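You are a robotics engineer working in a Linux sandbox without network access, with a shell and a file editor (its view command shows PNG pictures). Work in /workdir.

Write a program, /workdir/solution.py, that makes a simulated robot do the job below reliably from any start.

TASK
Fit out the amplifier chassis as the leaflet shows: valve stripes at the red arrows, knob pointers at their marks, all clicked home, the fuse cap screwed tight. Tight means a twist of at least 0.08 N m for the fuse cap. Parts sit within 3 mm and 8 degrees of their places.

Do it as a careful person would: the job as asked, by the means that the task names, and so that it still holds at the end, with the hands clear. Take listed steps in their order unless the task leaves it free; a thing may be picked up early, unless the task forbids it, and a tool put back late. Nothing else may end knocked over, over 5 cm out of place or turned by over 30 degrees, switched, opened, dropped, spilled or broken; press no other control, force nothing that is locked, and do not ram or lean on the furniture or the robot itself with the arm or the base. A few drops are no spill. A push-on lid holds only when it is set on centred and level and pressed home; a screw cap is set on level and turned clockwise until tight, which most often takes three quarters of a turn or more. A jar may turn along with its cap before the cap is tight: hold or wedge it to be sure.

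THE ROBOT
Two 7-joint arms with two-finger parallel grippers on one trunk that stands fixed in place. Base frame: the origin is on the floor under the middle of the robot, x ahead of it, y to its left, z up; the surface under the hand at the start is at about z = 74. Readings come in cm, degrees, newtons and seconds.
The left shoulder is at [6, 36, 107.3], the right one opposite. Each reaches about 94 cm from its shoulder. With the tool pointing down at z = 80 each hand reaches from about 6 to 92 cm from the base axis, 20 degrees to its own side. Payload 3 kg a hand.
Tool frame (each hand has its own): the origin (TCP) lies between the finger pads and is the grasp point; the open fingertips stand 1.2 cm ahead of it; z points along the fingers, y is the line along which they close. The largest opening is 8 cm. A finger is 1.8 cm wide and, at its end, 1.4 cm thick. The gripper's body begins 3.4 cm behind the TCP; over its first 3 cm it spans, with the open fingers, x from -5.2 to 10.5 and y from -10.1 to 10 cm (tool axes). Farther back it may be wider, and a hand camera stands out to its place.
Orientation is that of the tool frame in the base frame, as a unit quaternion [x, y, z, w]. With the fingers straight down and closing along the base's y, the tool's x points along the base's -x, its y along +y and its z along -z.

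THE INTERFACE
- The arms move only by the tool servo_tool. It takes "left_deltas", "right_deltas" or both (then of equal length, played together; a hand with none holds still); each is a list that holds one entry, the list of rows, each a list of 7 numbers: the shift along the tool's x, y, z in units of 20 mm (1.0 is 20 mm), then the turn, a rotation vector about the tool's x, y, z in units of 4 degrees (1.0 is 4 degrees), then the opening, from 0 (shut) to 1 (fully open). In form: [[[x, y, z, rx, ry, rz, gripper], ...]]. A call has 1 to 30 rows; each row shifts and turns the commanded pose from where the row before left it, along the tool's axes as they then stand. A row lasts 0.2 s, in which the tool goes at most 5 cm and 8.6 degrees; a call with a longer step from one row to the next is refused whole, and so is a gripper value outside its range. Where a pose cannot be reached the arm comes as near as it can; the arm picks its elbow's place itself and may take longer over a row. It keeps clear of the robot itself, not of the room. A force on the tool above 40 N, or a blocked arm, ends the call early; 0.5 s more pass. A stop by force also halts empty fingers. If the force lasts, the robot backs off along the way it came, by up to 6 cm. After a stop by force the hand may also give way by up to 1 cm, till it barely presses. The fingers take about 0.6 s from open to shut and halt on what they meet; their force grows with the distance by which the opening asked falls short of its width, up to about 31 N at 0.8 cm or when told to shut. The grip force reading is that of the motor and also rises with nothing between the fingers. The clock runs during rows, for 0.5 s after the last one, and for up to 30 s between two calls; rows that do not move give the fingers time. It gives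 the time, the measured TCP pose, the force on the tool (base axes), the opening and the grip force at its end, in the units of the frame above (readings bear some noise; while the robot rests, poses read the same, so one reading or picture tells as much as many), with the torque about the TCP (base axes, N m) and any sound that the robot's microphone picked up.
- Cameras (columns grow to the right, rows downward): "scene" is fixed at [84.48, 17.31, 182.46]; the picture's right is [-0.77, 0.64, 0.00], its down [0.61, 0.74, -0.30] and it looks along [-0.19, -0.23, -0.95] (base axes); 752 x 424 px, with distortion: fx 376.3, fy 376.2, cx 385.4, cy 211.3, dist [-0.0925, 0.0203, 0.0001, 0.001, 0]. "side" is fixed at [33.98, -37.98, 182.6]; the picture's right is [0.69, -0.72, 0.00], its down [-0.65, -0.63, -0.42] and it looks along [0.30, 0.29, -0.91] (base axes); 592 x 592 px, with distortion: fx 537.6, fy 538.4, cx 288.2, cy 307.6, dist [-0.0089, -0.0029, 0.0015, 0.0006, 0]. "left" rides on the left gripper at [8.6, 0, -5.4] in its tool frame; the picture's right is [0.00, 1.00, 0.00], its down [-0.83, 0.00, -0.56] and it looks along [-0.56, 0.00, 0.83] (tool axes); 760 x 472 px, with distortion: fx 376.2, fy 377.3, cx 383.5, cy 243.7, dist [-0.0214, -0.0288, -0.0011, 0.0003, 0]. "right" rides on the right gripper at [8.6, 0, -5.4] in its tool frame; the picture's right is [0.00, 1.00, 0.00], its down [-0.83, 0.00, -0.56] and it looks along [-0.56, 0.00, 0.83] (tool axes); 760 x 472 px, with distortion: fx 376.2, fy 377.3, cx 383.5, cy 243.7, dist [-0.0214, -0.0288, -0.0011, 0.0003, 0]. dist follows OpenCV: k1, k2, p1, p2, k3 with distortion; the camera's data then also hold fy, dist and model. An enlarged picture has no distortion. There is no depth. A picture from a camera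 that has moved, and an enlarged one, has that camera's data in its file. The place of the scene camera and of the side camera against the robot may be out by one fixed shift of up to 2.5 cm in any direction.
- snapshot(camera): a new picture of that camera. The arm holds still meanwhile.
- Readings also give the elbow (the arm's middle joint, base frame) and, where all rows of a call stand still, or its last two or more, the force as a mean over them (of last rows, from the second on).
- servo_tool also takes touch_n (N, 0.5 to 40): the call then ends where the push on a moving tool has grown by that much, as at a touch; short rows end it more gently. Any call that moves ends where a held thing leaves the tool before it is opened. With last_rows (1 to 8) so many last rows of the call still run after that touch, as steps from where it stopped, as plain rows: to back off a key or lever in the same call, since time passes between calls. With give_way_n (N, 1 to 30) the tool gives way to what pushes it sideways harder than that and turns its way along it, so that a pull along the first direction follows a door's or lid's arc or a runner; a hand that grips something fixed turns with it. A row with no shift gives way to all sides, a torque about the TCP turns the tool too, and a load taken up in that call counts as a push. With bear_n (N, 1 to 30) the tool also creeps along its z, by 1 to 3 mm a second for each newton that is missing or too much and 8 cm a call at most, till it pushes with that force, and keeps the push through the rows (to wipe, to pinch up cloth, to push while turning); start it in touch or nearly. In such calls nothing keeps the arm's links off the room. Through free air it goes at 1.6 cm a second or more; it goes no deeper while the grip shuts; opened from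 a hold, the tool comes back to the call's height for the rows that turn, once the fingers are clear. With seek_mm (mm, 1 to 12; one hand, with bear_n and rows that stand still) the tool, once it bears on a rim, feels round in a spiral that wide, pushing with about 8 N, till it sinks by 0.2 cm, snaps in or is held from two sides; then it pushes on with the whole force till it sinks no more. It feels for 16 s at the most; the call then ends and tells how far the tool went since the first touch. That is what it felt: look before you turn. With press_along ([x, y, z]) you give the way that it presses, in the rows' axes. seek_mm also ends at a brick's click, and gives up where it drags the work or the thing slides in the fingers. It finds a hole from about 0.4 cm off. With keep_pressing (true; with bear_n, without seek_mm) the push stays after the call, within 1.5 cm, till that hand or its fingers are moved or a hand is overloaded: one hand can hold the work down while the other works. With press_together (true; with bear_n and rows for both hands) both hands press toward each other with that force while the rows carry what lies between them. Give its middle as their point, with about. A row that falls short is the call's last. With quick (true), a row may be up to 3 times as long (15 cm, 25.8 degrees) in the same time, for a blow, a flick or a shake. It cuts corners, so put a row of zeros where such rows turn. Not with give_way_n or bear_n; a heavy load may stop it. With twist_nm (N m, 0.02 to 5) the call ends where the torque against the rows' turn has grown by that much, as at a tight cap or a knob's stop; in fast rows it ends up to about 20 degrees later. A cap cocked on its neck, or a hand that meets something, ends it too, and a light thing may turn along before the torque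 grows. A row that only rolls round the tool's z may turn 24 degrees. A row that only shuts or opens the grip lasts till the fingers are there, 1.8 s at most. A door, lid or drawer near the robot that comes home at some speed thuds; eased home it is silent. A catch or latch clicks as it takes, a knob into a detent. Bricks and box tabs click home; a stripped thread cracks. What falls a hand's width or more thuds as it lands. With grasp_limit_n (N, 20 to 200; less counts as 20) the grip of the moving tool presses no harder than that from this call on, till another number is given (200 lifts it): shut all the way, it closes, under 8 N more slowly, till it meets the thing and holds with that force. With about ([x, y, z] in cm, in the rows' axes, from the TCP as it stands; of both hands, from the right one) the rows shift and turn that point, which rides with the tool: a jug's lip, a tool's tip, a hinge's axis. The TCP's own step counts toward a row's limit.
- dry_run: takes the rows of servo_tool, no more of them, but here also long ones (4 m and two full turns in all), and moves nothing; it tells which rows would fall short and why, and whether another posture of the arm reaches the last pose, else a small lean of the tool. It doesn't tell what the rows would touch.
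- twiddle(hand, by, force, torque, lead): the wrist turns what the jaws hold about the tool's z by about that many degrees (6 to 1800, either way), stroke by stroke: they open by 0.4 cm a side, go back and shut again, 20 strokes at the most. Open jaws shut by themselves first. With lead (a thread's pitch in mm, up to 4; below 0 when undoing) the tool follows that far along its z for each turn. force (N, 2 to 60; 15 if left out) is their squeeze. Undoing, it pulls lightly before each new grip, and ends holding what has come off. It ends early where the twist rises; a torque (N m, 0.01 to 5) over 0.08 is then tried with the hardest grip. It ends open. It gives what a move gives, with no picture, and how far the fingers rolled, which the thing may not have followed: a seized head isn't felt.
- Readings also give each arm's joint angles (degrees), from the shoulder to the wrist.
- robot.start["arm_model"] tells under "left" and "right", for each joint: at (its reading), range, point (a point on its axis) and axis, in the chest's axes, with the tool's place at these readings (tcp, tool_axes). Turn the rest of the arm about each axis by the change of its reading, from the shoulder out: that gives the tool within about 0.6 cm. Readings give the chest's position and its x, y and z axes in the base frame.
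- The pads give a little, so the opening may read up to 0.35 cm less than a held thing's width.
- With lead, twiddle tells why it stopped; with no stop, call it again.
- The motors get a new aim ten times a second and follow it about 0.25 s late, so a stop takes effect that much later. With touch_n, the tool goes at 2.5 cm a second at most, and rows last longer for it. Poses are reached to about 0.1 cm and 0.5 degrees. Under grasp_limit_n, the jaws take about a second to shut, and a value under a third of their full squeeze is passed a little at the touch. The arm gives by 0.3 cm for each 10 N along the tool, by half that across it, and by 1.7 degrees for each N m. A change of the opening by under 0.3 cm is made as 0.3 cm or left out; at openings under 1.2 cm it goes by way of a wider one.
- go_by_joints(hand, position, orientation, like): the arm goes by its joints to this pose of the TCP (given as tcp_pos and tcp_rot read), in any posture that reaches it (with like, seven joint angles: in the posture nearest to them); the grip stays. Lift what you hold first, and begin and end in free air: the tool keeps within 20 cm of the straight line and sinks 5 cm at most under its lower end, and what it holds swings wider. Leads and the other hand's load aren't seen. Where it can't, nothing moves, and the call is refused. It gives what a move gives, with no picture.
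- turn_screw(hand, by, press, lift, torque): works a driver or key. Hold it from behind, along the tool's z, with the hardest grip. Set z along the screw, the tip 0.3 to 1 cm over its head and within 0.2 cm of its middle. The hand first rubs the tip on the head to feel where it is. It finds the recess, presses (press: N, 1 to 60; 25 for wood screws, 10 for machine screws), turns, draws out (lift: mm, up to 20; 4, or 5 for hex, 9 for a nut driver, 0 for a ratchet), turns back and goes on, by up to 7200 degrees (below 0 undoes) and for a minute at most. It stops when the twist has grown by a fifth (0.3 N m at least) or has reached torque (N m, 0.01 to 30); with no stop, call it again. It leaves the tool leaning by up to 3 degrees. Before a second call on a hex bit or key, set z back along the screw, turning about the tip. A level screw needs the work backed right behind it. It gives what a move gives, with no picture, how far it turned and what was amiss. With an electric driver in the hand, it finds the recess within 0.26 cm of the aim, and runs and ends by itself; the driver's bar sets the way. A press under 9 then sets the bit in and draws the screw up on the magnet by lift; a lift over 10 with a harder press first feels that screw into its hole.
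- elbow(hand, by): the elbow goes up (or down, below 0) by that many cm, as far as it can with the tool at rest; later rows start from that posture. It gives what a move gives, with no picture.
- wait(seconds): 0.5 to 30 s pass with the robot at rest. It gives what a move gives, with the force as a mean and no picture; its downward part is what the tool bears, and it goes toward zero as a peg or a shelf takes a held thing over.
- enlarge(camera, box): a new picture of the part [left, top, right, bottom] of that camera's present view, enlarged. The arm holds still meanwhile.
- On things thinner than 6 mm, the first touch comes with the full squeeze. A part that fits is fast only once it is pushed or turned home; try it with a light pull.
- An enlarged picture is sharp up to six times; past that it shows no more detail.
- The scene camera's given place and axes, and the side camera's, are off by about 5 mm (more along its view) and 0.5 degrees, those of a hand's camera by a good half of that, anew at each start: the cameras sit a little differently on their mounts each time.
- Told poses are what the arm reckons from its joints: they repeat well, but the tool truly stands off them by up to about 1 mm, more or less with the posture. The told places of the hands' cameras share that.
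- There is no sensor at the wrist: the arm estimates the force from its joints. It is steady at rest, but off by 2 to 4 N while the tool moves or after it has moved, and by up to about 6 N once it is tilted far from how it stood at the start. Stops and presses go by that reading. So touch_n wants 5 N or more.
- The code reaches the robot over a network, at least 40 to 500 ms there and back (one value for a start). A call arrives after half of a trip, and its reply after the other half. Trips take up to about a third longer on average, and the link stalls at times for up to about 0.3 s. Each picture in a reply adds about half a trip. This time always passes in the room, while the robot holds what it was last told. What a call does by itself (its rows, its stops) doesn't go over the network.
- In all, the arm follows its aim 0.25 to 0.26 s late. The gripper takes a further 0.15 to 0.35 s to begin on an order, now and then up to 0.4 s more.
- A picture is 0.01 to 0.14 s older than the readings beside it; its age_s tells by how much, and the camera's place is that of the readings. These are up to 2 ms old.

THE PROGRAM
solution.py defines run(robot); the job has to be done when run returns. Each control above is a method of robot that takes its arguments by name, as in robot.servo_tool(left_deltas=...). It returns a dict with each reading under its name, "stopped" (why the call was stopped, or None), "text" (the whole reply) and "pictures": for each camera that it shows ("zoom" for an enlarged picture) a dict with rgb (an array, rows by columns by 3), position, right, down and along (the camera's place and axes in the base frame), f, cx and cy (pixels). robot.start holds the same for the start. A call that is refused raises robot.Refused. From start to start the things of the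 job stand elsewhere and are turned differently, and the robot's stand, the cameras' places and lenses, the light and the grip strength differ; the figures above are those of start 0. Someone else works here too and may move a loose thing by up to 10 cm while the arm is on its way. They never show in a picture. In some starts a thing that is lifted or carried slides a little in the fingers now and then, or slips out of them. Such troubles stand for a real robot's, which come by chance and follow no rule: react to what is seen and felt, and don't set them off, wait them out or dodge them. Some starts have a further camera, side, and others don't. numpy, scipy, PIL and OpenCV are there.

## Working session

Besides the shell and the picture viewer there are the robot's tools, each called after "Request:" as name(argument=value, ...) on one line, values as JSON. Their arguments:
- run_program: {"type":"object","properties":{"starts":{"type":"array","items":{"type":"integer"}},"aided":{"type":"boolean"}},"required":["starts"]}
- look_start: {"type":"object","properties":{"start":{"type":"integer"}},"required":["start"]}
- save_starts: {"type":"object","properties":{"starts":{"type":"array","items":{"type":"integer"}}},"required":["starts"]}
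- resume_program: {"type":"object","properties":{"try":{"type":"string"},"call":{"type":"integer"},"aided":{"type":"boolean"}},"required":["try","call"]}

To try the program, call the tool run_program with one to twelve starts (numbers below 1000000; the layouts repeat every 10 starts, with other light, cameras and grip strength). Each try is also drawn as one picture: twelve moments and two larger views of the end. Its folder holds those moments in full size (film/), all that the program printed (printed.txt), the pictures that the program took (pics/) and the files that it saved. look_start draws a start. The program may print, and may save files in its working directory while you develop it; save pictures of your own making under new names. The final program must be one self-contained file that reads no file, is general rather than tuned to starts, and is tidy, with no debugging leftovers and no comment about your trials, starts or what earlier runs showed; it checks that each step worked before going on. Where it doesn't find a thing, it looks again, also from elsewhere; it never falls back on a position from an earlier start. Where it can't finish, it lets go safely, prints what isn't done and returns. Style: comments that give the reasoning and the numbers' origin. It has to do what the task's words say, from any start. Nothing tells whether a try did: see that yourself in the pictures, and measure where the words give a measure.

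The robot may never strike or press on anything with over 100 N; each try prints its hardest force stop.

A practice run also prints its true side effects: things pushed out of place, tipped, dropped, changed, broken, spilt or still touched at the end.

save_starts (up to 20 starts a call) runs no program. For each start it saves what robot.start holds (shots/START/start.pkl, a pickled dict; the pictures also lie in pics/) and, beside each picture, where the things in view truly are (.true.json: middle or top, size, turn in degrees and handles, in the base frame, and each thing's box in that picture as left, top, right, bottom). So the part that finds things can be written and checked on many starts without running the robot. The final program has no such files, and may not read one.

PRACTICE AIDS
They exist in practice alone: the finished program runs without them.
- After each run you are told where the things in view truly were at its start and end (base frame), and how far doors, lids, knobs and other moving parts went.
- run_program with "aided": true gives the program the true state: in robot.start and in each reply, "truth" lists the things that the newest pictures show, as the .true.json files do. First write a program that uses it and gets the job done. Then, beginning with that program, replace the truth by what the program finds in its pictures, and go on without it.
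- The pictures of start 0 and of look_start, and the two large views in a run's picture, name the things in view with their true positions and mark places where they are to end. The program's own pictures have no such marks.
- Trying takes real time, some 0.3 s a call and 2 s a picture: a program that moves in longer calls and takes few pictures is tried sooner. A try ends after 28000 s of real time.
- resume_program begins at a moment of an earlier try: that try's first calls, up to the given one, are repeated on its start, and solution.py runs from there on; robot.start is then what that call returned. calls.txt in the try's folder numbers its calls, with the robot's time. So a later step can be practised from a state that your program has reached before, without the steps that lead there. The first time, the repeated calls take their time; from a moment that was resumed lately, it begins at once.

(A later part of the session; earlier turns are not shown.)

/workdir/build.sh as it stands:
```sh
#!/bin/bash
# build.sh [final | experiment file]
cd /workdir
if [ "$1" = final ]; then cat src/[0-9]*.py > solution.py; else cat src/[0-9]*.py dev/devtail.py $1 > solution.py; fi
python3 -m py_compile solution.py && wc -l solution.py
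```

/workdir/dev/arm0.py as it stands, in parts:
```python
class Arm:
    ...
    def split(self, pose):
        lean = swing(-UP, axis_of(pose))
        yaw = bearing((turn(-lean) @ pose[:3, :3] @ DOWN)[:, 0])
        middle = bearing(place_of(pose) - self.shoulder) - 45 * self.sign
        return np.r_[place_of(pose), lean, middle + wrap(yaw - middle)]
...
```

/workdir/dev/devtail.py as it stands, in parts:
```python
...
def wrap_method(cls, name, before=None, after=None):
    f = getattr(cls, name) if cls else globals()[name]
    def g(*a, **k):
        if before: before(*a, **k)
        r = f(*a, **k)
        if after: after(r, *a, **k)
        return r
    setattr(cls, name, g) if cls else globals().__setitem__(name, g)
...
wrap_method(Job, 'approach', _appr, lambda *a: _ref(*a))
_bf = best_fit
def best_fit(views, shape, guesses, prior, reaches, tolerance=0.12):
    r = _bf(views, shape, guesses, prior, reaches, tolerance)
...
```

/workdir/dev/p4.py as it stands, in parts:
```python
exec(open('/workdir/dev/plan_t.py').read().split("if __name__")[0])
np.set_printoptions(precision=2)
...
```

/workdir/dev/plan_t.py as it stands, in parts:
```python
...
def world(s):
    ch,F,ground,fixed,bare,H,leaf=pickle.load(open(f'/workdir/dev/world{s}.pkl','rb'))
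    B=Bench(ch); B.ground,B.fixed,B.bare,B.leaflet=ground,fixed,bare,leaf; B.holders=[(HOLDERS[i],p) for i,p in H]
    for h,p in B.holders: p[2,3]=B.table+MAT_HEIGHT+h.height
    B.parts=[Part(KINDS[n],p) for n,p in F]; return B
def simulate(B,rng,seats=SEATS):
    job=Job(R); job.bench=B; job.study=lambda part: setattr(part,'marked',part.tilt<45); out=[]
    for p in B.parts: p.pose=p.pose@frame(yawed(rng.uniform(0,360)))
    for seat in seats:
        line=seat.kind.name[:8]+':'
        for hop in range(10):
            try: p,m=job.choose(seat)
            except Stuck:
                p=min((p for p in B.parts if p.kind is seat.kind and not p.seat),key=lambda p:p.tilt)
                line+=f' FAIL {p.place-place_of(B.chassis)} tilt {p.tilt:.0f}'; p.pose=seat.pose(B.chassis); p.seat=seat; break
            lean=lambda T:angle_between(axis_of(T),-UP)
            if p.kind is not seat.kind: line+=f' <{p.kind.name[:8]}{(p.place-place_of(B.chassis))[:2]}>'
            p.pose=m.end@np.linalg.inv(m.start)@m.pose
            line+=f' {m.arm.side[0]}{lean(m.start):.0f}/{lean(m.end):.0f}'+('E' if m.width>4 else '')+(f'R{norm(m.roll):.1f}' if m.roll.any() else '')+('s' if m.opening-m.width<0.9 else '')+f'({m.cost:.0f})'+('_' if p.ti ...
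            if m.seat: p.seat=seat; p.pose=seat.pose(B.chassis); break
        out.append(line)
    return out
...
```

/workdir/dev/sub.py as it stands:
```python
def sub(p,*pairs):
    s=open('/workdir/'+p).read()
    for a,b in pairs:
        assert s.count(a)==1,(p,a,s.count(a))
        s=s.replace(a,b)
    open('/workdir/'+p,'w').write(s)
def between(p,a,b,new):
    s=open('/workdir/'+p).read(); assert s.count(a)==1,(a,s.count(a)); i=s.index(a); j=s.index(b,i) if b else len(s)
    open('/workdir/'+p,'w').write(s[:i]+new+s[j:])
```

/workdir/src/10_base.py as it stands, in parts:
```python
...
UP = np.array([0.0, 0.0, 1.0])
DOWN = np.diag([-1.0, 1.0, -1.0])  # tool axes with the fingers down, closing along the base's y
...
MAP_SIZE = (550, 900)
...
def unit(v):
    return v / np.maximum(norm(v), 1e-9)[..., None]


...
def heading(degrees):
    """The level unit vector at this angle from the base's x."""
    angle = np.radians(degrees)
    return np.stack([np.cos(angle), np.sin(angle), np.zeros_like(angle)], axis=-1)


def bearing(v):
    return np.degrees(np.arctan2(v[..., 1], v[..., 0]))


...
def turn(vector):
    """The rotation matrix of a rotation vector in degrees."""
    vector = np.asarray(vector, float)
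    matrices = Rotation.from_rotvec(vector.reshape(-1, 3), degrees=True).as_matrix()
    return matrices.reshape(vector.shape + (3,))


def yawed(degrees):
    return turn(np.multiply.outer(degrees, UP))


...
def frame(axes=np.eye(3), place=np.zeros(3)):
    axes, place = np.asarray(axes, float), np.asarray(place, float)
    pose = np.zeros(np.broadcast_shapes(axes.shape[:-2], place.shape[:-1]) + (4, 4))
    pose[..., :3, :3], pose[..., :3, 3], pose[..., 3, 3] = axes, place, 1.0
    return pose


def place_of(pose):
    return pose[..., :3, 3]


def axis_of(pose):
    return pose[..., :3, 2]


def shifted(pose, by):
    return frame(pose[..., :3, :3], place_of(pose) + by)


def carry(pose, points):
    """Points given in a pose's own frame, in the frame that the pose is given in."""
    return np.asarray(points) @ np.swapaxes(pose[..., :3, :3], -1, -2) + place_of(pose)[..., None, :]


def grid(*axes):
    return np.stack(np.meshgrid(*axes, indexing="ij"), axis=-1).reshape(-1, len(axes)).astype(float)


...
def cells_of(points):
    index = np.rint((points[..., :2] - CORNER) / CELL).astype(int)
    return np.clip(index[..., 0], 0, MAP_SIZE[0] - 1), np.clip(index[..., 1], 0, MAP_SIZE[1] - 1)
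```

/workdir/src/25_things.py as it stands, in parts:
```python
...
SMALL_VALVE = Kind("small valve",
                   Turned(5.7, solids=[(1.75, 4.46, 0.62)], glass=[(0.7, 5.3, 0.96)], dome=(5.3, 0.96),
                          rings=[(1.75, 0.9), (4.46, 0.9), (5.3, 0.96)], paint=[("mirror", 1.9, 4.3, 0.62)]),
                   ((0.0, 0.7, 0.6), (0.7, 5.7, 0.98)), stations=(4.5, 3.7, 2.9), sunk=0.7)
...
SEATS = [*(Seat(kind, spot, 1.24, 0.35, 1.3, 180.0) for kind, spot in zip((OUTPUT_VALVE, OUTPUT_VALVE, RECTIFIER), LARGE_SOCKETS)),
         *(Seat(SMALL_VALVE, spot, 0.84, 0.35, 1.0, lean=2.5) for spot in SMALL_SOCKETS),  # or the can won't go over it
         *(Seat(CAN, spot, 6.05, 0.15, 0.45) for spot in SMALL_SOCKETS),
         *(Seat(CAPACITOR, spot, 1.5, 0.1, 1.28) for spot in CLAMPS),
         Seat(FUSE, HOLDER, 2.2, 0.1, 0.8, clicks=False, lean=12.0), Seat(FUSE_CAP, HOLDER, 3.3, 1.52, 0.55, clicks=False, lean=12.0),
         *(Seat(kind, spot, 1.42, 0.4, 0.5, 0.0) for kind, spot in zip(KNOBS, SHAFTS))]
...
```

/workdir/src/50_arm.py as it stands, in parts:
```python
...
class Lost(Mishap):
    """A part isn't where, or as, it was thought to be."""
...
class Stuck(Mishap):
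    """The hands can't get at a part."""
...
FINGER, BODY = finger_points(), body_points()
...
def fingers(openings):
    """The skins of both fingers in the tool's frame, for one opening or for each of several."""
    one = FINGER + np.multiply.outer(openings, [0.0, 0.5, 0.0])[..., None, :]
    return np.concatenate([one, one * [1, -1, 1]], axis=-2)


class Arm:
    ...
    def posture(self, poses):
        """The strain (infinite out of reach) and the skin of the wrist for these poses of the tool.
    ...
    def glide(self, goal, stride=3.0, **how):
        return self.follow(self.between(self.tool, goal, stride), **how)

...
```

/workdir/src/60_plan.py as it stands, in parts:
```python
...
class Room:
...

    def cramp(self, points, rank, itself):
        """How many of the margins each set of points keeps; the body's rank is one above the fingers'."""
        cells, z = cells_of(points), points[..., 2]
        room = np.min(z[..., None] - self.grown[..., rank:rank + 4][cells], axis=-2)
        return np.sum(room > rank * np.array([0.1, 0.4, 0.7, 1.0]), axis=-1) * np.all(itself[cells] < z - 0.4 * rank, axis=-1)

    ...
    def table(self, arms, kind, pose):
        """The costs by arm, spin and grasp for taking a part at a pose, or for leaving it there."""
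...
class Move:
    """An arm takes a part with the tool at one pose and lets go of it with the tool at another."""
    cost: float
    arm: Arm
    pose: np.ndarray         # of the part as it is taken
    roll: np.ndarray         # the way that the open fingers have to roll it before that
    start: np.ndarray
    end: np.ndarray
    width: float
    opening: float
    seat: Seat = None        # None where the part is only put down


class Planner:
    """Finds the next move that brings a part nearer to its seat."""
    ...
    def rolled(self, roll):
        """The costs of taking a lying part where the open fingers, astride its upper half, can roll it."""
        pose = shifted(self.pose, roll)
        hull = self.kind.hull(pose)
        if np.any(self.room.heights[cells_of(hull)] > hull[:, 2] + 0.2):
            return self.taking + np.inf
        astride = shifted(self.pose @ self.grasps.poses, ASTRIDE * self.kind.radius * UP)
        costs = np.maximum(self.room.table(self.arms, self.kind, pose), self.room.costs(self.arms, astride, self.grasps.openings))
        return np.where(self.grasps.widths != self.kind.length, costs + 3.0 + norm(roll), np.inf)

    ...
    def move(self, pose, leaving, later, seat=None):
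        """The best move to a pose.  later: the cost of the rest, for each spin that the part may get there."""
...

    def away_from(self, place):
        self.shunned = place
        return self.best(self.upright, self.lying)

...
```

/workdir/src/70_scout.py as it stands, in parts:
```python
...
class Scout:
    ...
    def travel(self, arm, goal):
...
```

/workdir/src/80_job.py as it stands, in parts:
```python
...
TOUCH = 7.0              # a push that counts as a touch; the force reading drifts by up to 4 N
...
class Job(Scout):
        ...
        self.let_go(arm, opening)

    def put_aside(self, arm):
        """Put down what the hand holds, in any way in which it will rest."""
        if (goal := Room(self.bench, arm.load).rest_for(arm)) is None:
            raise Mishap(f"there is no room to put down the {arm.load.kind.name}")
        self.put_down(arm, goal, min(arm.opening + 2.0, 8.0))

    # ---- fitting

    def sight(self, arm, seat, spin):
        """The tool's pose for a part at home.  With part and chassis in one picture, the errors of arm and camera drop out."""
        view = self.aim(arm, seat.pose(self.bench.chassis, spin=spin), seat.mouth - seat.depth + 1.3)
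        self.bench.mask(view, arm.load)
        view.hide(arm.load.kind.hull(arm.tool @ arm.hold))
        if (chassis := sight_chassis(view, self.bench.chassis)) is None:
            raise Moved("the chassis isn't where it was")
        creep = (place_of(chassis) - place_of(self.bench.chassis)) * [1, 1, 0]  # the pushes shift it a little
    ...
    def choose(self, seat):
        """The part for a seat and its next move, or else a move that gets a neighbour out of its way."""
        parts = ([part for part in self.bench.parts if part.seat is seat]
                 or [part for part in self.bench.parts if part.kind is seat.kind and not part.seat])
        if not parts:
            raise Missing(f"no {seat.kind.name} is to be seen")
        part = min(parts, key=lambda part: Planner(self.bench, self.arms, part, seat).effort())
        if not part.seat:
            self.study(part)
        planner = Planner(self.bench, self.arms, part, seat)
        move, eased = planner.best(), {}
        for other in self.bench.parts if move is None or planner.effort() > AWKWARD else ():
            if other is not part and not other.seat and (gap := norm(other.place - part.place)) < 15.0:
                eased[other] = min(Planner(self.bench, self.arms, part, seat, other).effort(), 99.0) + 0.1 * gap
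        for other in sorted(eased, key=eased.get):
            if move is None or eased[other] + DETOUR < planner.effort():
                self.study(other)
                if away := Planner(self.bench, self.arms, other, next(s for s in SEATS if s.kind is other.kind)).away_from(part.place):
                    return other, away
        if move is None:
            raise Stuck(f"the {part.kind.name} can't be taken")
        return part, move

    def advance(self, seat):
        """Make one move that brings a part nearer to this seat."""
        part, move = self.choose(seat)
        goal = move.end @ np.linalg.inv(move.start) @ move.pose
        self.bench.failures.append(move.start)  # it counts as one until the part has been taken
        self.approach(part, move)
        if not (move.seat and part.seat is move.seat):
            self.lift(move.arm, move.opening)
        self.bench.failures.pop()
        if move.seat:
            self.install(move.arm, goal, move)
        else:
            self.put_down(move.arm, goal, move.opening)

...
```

```bash
cd /workdir && export OMP_NUM_THREADS=1 && python3 - <<'E'
exec(open('dev/sub.py').read())
sub('src/60_plan.py',
('''        pose = shifted(self.pose, roll)
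        hull = self.kind.hull(pose)
        if np.any(self.room.heights[cells_of(hull)] > hull[:, 2] + 0.2):
            return self.taking + np.inf
''','''        pose = shifted(self.pose, roll)
        if not self.room.admits(self.kind, pose):
            return self.taking + np.inf
'''),
('''    def cramp(self, points, rank, itself):''','''    def admits(self, kind, pose):
        hull = kind.hull(pose)
        return np.all(self.heights[cells_of(hull)] < hull[:, 2] + 0.2)

    def cramp(self, points, rank, itself):'''),
('''    width: float
    opening: float
    seat: Seat = None        # None where the part is only put down
''','''    width: float             # 0 where the shut fingers only push the part along
    opening: float
    seat: Seat = None        # None where the part is only put down
'''),
('''    def away_from(self, place):''','''    def shove(self):
        """For a lying part that no grasp reaches: a push from behind one end, to where one does.  None if there is none."""
        moves, hull = [], self.kind.hull(self.pose)
        yaw, lean, aside = grid([0.0, 180.0], np.arange(-30.0, 31.0, 7.5), [0.0, 0.7, -0.7]).T
        for skew, way in grid(np.add.outer([0.0, 180.0], np.arange(-24.0, 25.0, 8.0)).ravel(), [3.0, 6.0]):
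            along = heading(bearing(axis_of(self.pose)) + skew)
            pose, behind = shifted(self.pose, way * along), (hull - self.part.place) @ along < 0.1 - self.kind.length / 2 * abs(along @ axis_of(self.pose))
            if self.part.tilt > 80.0 and self.room.admits(self.kind, pose):
                # The fingertips, 1.9 cm wide, come down 0.55 cm behind it and reach 0.3 cm under its axis.
                tips = hull[behind].mean(0) - 1.5 * along - 0.3 * UP + np.outer(aside, np.cross(UP, along))
                tools = frame(yawed(bearing(along) + yaw) @ turn(np.outer(lean, [0, 1, 0])) @ DOWN, tips) @ frame(place=-1.2 * UP)
                path = shifted(tools, np.linspace(0.0, way + 0.55, 5)[:, None, None] * along)
                costs = np.maximum(self.room.costs(self.arms, path, 0.0).max(1), self.room.costs(self.arms, tools, 0.0, self.kind, self.pose))
                arm, k = np.unravel_index(costs.argmin(), costs.shape)
                if np.isfinite(costs.min()) and np.isfinite(later := self.room.table(self.arms, self.kind, pose).min()):
                    moves.append(Move(costs.min() + later, self.arms[arm], pose, np.zeros(3), tools[k], path[-1, k], 0.0, 0.0))
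        return min(moves, key=lambda move: move.cost, default=None)

    def away_from(self, place):'''))
sub('src/80_job.py',
('''    # ---- fitting
''','''    def shove(self, part, move):
        arm = move.arm
        arm.aperture = 0.0
        self.travel(arm, shifted(move.start, 4.0 * UP))
        if arm.glide(move.start, 0.3, touch_n=TOUCH) or arm.glide(move.end, 0.3, touch_n=TOUCH):
            arm.glide(shifted(arm.tool, 4.0 * UP), 1.0)
            raise Lost(part, "can't be pushed along")
        arm.glide(shifted(arm.tool, 0.8 * unit(place_of(move.start) - place_of(move.end)) + 0.3 * UP), 0.5)
        arm.glide(shifted(arm.tool, 4.0 * UP), 1.0)
        part.pose = move.pose

    # ---- fitting
'''),
('''        if move is None:
            raise Stuck(''','''        if not (move := move or planner.shove()):
            raise Stuck('''),
('''        part, move = self.choose(seat)
        goal =''','''        part, move = self.choose(seat)
        if not move.width:
            return self.shove(part, move)
        goal ='''))
sub('dev/plan_t.py',("            p.pose=m.end@np.linalg.inv(m.start)@m.pose\n","            p.pose=m.end@np.linalg.inv(m.start)@m.pose if m.width else m.pose\n            if not m.width: line+=f' SHOVE{place_of(m.start)}{place_of(m.end)}'\n"))
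sub('dev/devtail.py',("_bf = best_fit\n","wrap_method(Job, 'shove', _appr)\n_bf = best_fit\n"))
E
N=6 timeout 570 python3 dev/plan_t.py 9 6
```

```text
start 9 output v: l7/8(2) | output v: l15/15(5) | rectifie: l8/8(11) r0/0(2) | small va: l0/0(2) | small va: l7/8(2) | small va: FAIL [ 3.9 23.2 -3.5] tilt 90 14
start 6 output v: l8/8(2) | output v: <small va[-0.5 23. ]> l7/8(10) l1/0(51)_ l30/60(25) l8/8(6) | rectifie: l23/23(11) | small va: l0/0(2) | small va: l0/0(4) | small va: l8/8(4) 25
```

```bash
cd /workdir && export OMP_NUM_THREADS=1 && cat > /tmp/s9.py <<'E'
src=open('/workdir/dev/plan_t.py').read().split("if __name__")[0]
exec(src)
B=world(9); simulate(B,np.random.default_rng(9),SEATS[:5])
part=[p for p in B.parts if p.kind is SMALL_VALVE and not p.seat][0]
job=Job(R); P=Planner(B,job.arms,part,SEATS[5]); print(part.place,part.tilt,P.taking.min())
self=P; hull=self.kind.hull(self.pose)
yaw, lean, aside = grid([0.0, 180.0], np.arange(-30.0, 31.0, 7.5), [0.0, 0.7, -0.7]).T
for skew, way in grid(np.add.outer([0.0, 180.0], np.arange(-24.0, 25.0, 8.0)).ravel(), [3.0, 6.0]):
    along = heading(bearing(axis_of(self.pose)) + skew)
    pose, behind = shifted(self.pose, way * along), (hull - self.part.place) @ along < 0.1 - self.kind.length / 2 * abs(along @ axis_of(self.pose))
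    if self.room.admits(self.kind, pose):
        tips = hull[behind].mean(0) - 1.5 * along - 0.3 * UP + np.outer(aside, np.cross(UP, along))
        tools = frame(yawed(bearing(along) + yaw) @ turn(np.outer(lean, [0, 1, 0])) @ DOWN, tips) @ frame(place=-1.2 * UP)
        path = shifted(tools, np.linspace(0.0, way + 0.55, 5)[:, None, None] * along)
        c=self.room.costs(self.arms, path, 0.0)
        print(skew,way,round(float(bearing(along))),tips[0],c.min((0,2)),c.max(1).min(),self.room.costs(self.arms, tools, 0.0, self.kind, self.pose).min(),self.room.table(self.arms, self.kind, pose).min())
E
python3 /tmp/s9.py
```

```text
[75.4 12.1 75.8] 89.97240401298332 inf
8.0 3.0 -99 [76.4 16.3 75.5] [inf inf 6.  6.  6.6] inf inf 10.772500869646711
16.0 3.0 -91 [76.  16.4 75.5] [6. 6. 6. 6. 6.] 6.0 6.0 inf
24.0 3.0 -83 [75.8 16.4 75.5] [inf  7.  6.  6.  6.] inf inf inf
196.0 3.0 89 [74.9  7.8 75.5] [inf inf  6.  6.  6.] inf inf 13.160007757826993
196.0 6.0 89 [74.9  7.8 75.5] [inf  6.  6.  6. inf] inf inf 9.510007757826994
```

```bash
cd /workdir && export OMP_NUM_THREADS=1 && cat >> /tmp/s9.py <<'E'
along=heading(89.0); room=P.room; Z=np.zeros(MAP_SIZE,np.float32)
for yaw in (0,180):
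  for lean in (-30,-22.5,-15,-7.5,0,7.5,15,22.5,30):
    out=[]
    for x in (75.2,75.4,75.6):
        T=frame(yawed(89.0+yaw)@turn([0,lean,0])@DOWN,[x,7.8,75.5])@frame(place=-1.2*UP)
        arm=job.arms[0]; st,w=arm.posture(T[None])
        out.append((int(room.cramp(carry(T,fingers(0.0)),0,Z)),int(room.cramp(carry(T,BODY),1,Z)),int(room.cramp(w[0],1,Z)),round(float(st[0]),1)))
    print(yaw,lean,axis_of(T),out)
E
python3 /tmp/s9.py | tail -18
```

```text
0 -30 [ 0.   0.5 -0.9] [(0, 0, 2, inf), (0, 0, 2, inf), (0, 0, 2, inf)]
0 -22.5 [ 0.   0.4 -0.9] [(0, 0, 2, inf), (0, 0, 2, inf), (0, 0, 2, inf)]
0 -15 [ 0.   0.3 -1. ] [(1, 0, 4, inf), (1, 0, 4, inf), (1, 0, 4, inf)]
0 -7.5 [ 0.   0.1 -1. ] [(1, 0, 4, inf), (1, 0, 4, inf), (1, 0, 4, inf)]
0 0 [ 0.  0. -1.] [(1, 0, 4, inf), (1, 0, 4, inf), (1, 0, 4, inf)]
0 7.5 [-0.  -0.1 -1. ] [(1, 0, 4, 0.9), (1, 0, 4, 0.9), (0, 0, 4, 0.9)]
0 15 [-0.  -0.3 -1. ] [(0, 0, 4, 0.5), (1, 0, 4, 0.5), (0, 0, 4, 0.5)]
0 22.5 [-0.  -0.4 -0.9] [(0, 0, 4, 0.2), (1, 0, 4, 0.2), (0, 0, 4, 0.2)]
0 30 [-0.  -0.5 -0.9] [(0, 0, 4, 0.1), (1, 0, 4, 0.1), (0, 0, 4, 0.1)]
180 -30 [-0.  -0.5 -0.9] [(0, 0, 4, 0.0), (1, 0, 4, 0.0), (0, 0, 4, 0.0)]
180 -22.5 [-0.  -0.4 -0.9] [(0, 3, 4, 0.0), (1, 3, 4, 0.0), (0, 3, 4, 0.0)]
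180 -15 [-0.  -0.3 -1. ] [(0, 2, 4, 0.0), (1, 2, 4, 0.0), (0, 2, 4, 0.0)]
180 -7.5 [-0.  -0.1 -1. ] [(1, 0, 4, 0.0), (1, 0, 4, 0.0), (0, 0, 4, 0.0)]
180 0 [ 0.  0. -1.] [(1, 0, 4, 0.0), (1, 0, 4, 0.0), (1, 0, 4, 0.0)]
180 7.5 [ 0.   0.1 -1. ] [(1, 0, 4, 0.1), (1, 0, 4, 0.1), (1, 0, 4, 0.1)]
180 15 [ 0.   0.3 -1. ] [(1, 0, 4, 0.3), (1, 0, 4, 0.3), (1, 0, 4, 0.3)]
180 22.5 [ 0.   0.4 -0.9] [(0, 0, 2, 0.5), (0, 0, 2, 0.6), (0, 0, 2, 0.6)]
180 30 [ 0.   0.5 -0.9] [(0, 0, 2, 1.0), (0, 0, 2, inf), (0, 0, 2, inf)]
```

```bash
cd /workdir && export OMP_NUM_THREADS=1 && python3 - <<'E'
exec(open('dev/sub.py').read())
between('src/60_plan.py','    def shove(self):','    def away_from(self, place):','''    def shove(self):
        """For a lying part that no grasp reaches: a push from behind one end, to where one does.  None if there is none."""
        moves, axis = [], axis_of(self.pose)
        ahead, lean, aside = grid([1, -1], np.arange(-30.0, 31.0, 7.5), np.linspace(-0.8, 0.8, 9)).T
        for end, skew, way in grid([1, -1], np.arange(-24.0, 25.0, 8.0), [3.0, 6.0]) if abs(axis[2]) < 0.2 else ():
            along = heading(bearing(-end * axis) + skew)
            pose = shifted(self.pose, way * along)
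            if not self.room.admits(self.kind, pose):
                continue
            # The fingertips' leading edge comes down 0.7 cm behind the part, to 0.35 cm under its axis.
            edge = self.part.place + end * self.kind.length / 2 * axis - 0.7 * along - 0.35 * UP + np.outer(aside, np.cross(UP, along))
            axes = yawed(bearing(np.outer(-ahead, along))) @ turn(np.outer(lean, [0, 1, 0])) @ DOWN
            tools = frame(axes, edge) @ frame(place=np.outer(ahead, [-0.95, 0.0, 0.0]) - 1.2 * UP)
            path = shifted(tools, np.linspace(0.0, way + 0.7, 5)[:, None, None] * along)
            costs = np.maximum(self.room.costs(self.arms, path, 0.0).max(1), self.room.costs(self.arms, tools, 0.0, self.kind, self.pose))
            arm, k = np.unravel_index((costs + 0.01 * np.abs(aside)).argmin(), costs.shape)
            if np.isfinite(costs.min()) and np.isfinite(later := self.room.table(self.arms, self.kind, pose).min()):
                moves.append(Move(costs.min() + later, self.arms[arm], pose, np.zeros(3), tools[k], path[-1, k], 0.0, 0.0))
        return min(moves, key=lambda move: move.cost, default=None)

''')
sub('src/80_job.py',("or arm.glide(move.end, 0.3, touch_n=TOUCH):","or arm.glide(move.end, 0.3, touch_n=2 * TOUCH):"))
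E
grep -n "def away_from" -B3 -A3 src/60_plan.py; N=6 timeout 570 python3 dev/plan_t.py 9
```

```text
292-                moves.append(Move(costs.min() + later, self.arms[arm], pose, np.zeros(3), tools[k], path[-1, k], 0.0, 0.0))
293-        return min(moves, key=lambda move: move.cost, default=None)
294-
295:    def away_from(self, place):
296-        self.shunned = place
297-        return self.best(self.upright, self.lying)
298-
start 9 output v: l7/8(2) | output v: l15/15(5) | rectifie: l8/8(11) r0/0(2) | small va: l0/0(2) | small va: l7/8(2) | small va: SHOVE[75.1  8.1 76.8][75.2 14.8 76.8] l15/15s(16)_ l0/0E(46)_ l45/45(19) r8/8(2) 25
```

```bash
cd /workdir && ./build.sh && rm -rf keep/src_030 && cp -r src keep/src_030
```

```text
2147 solution.py
```

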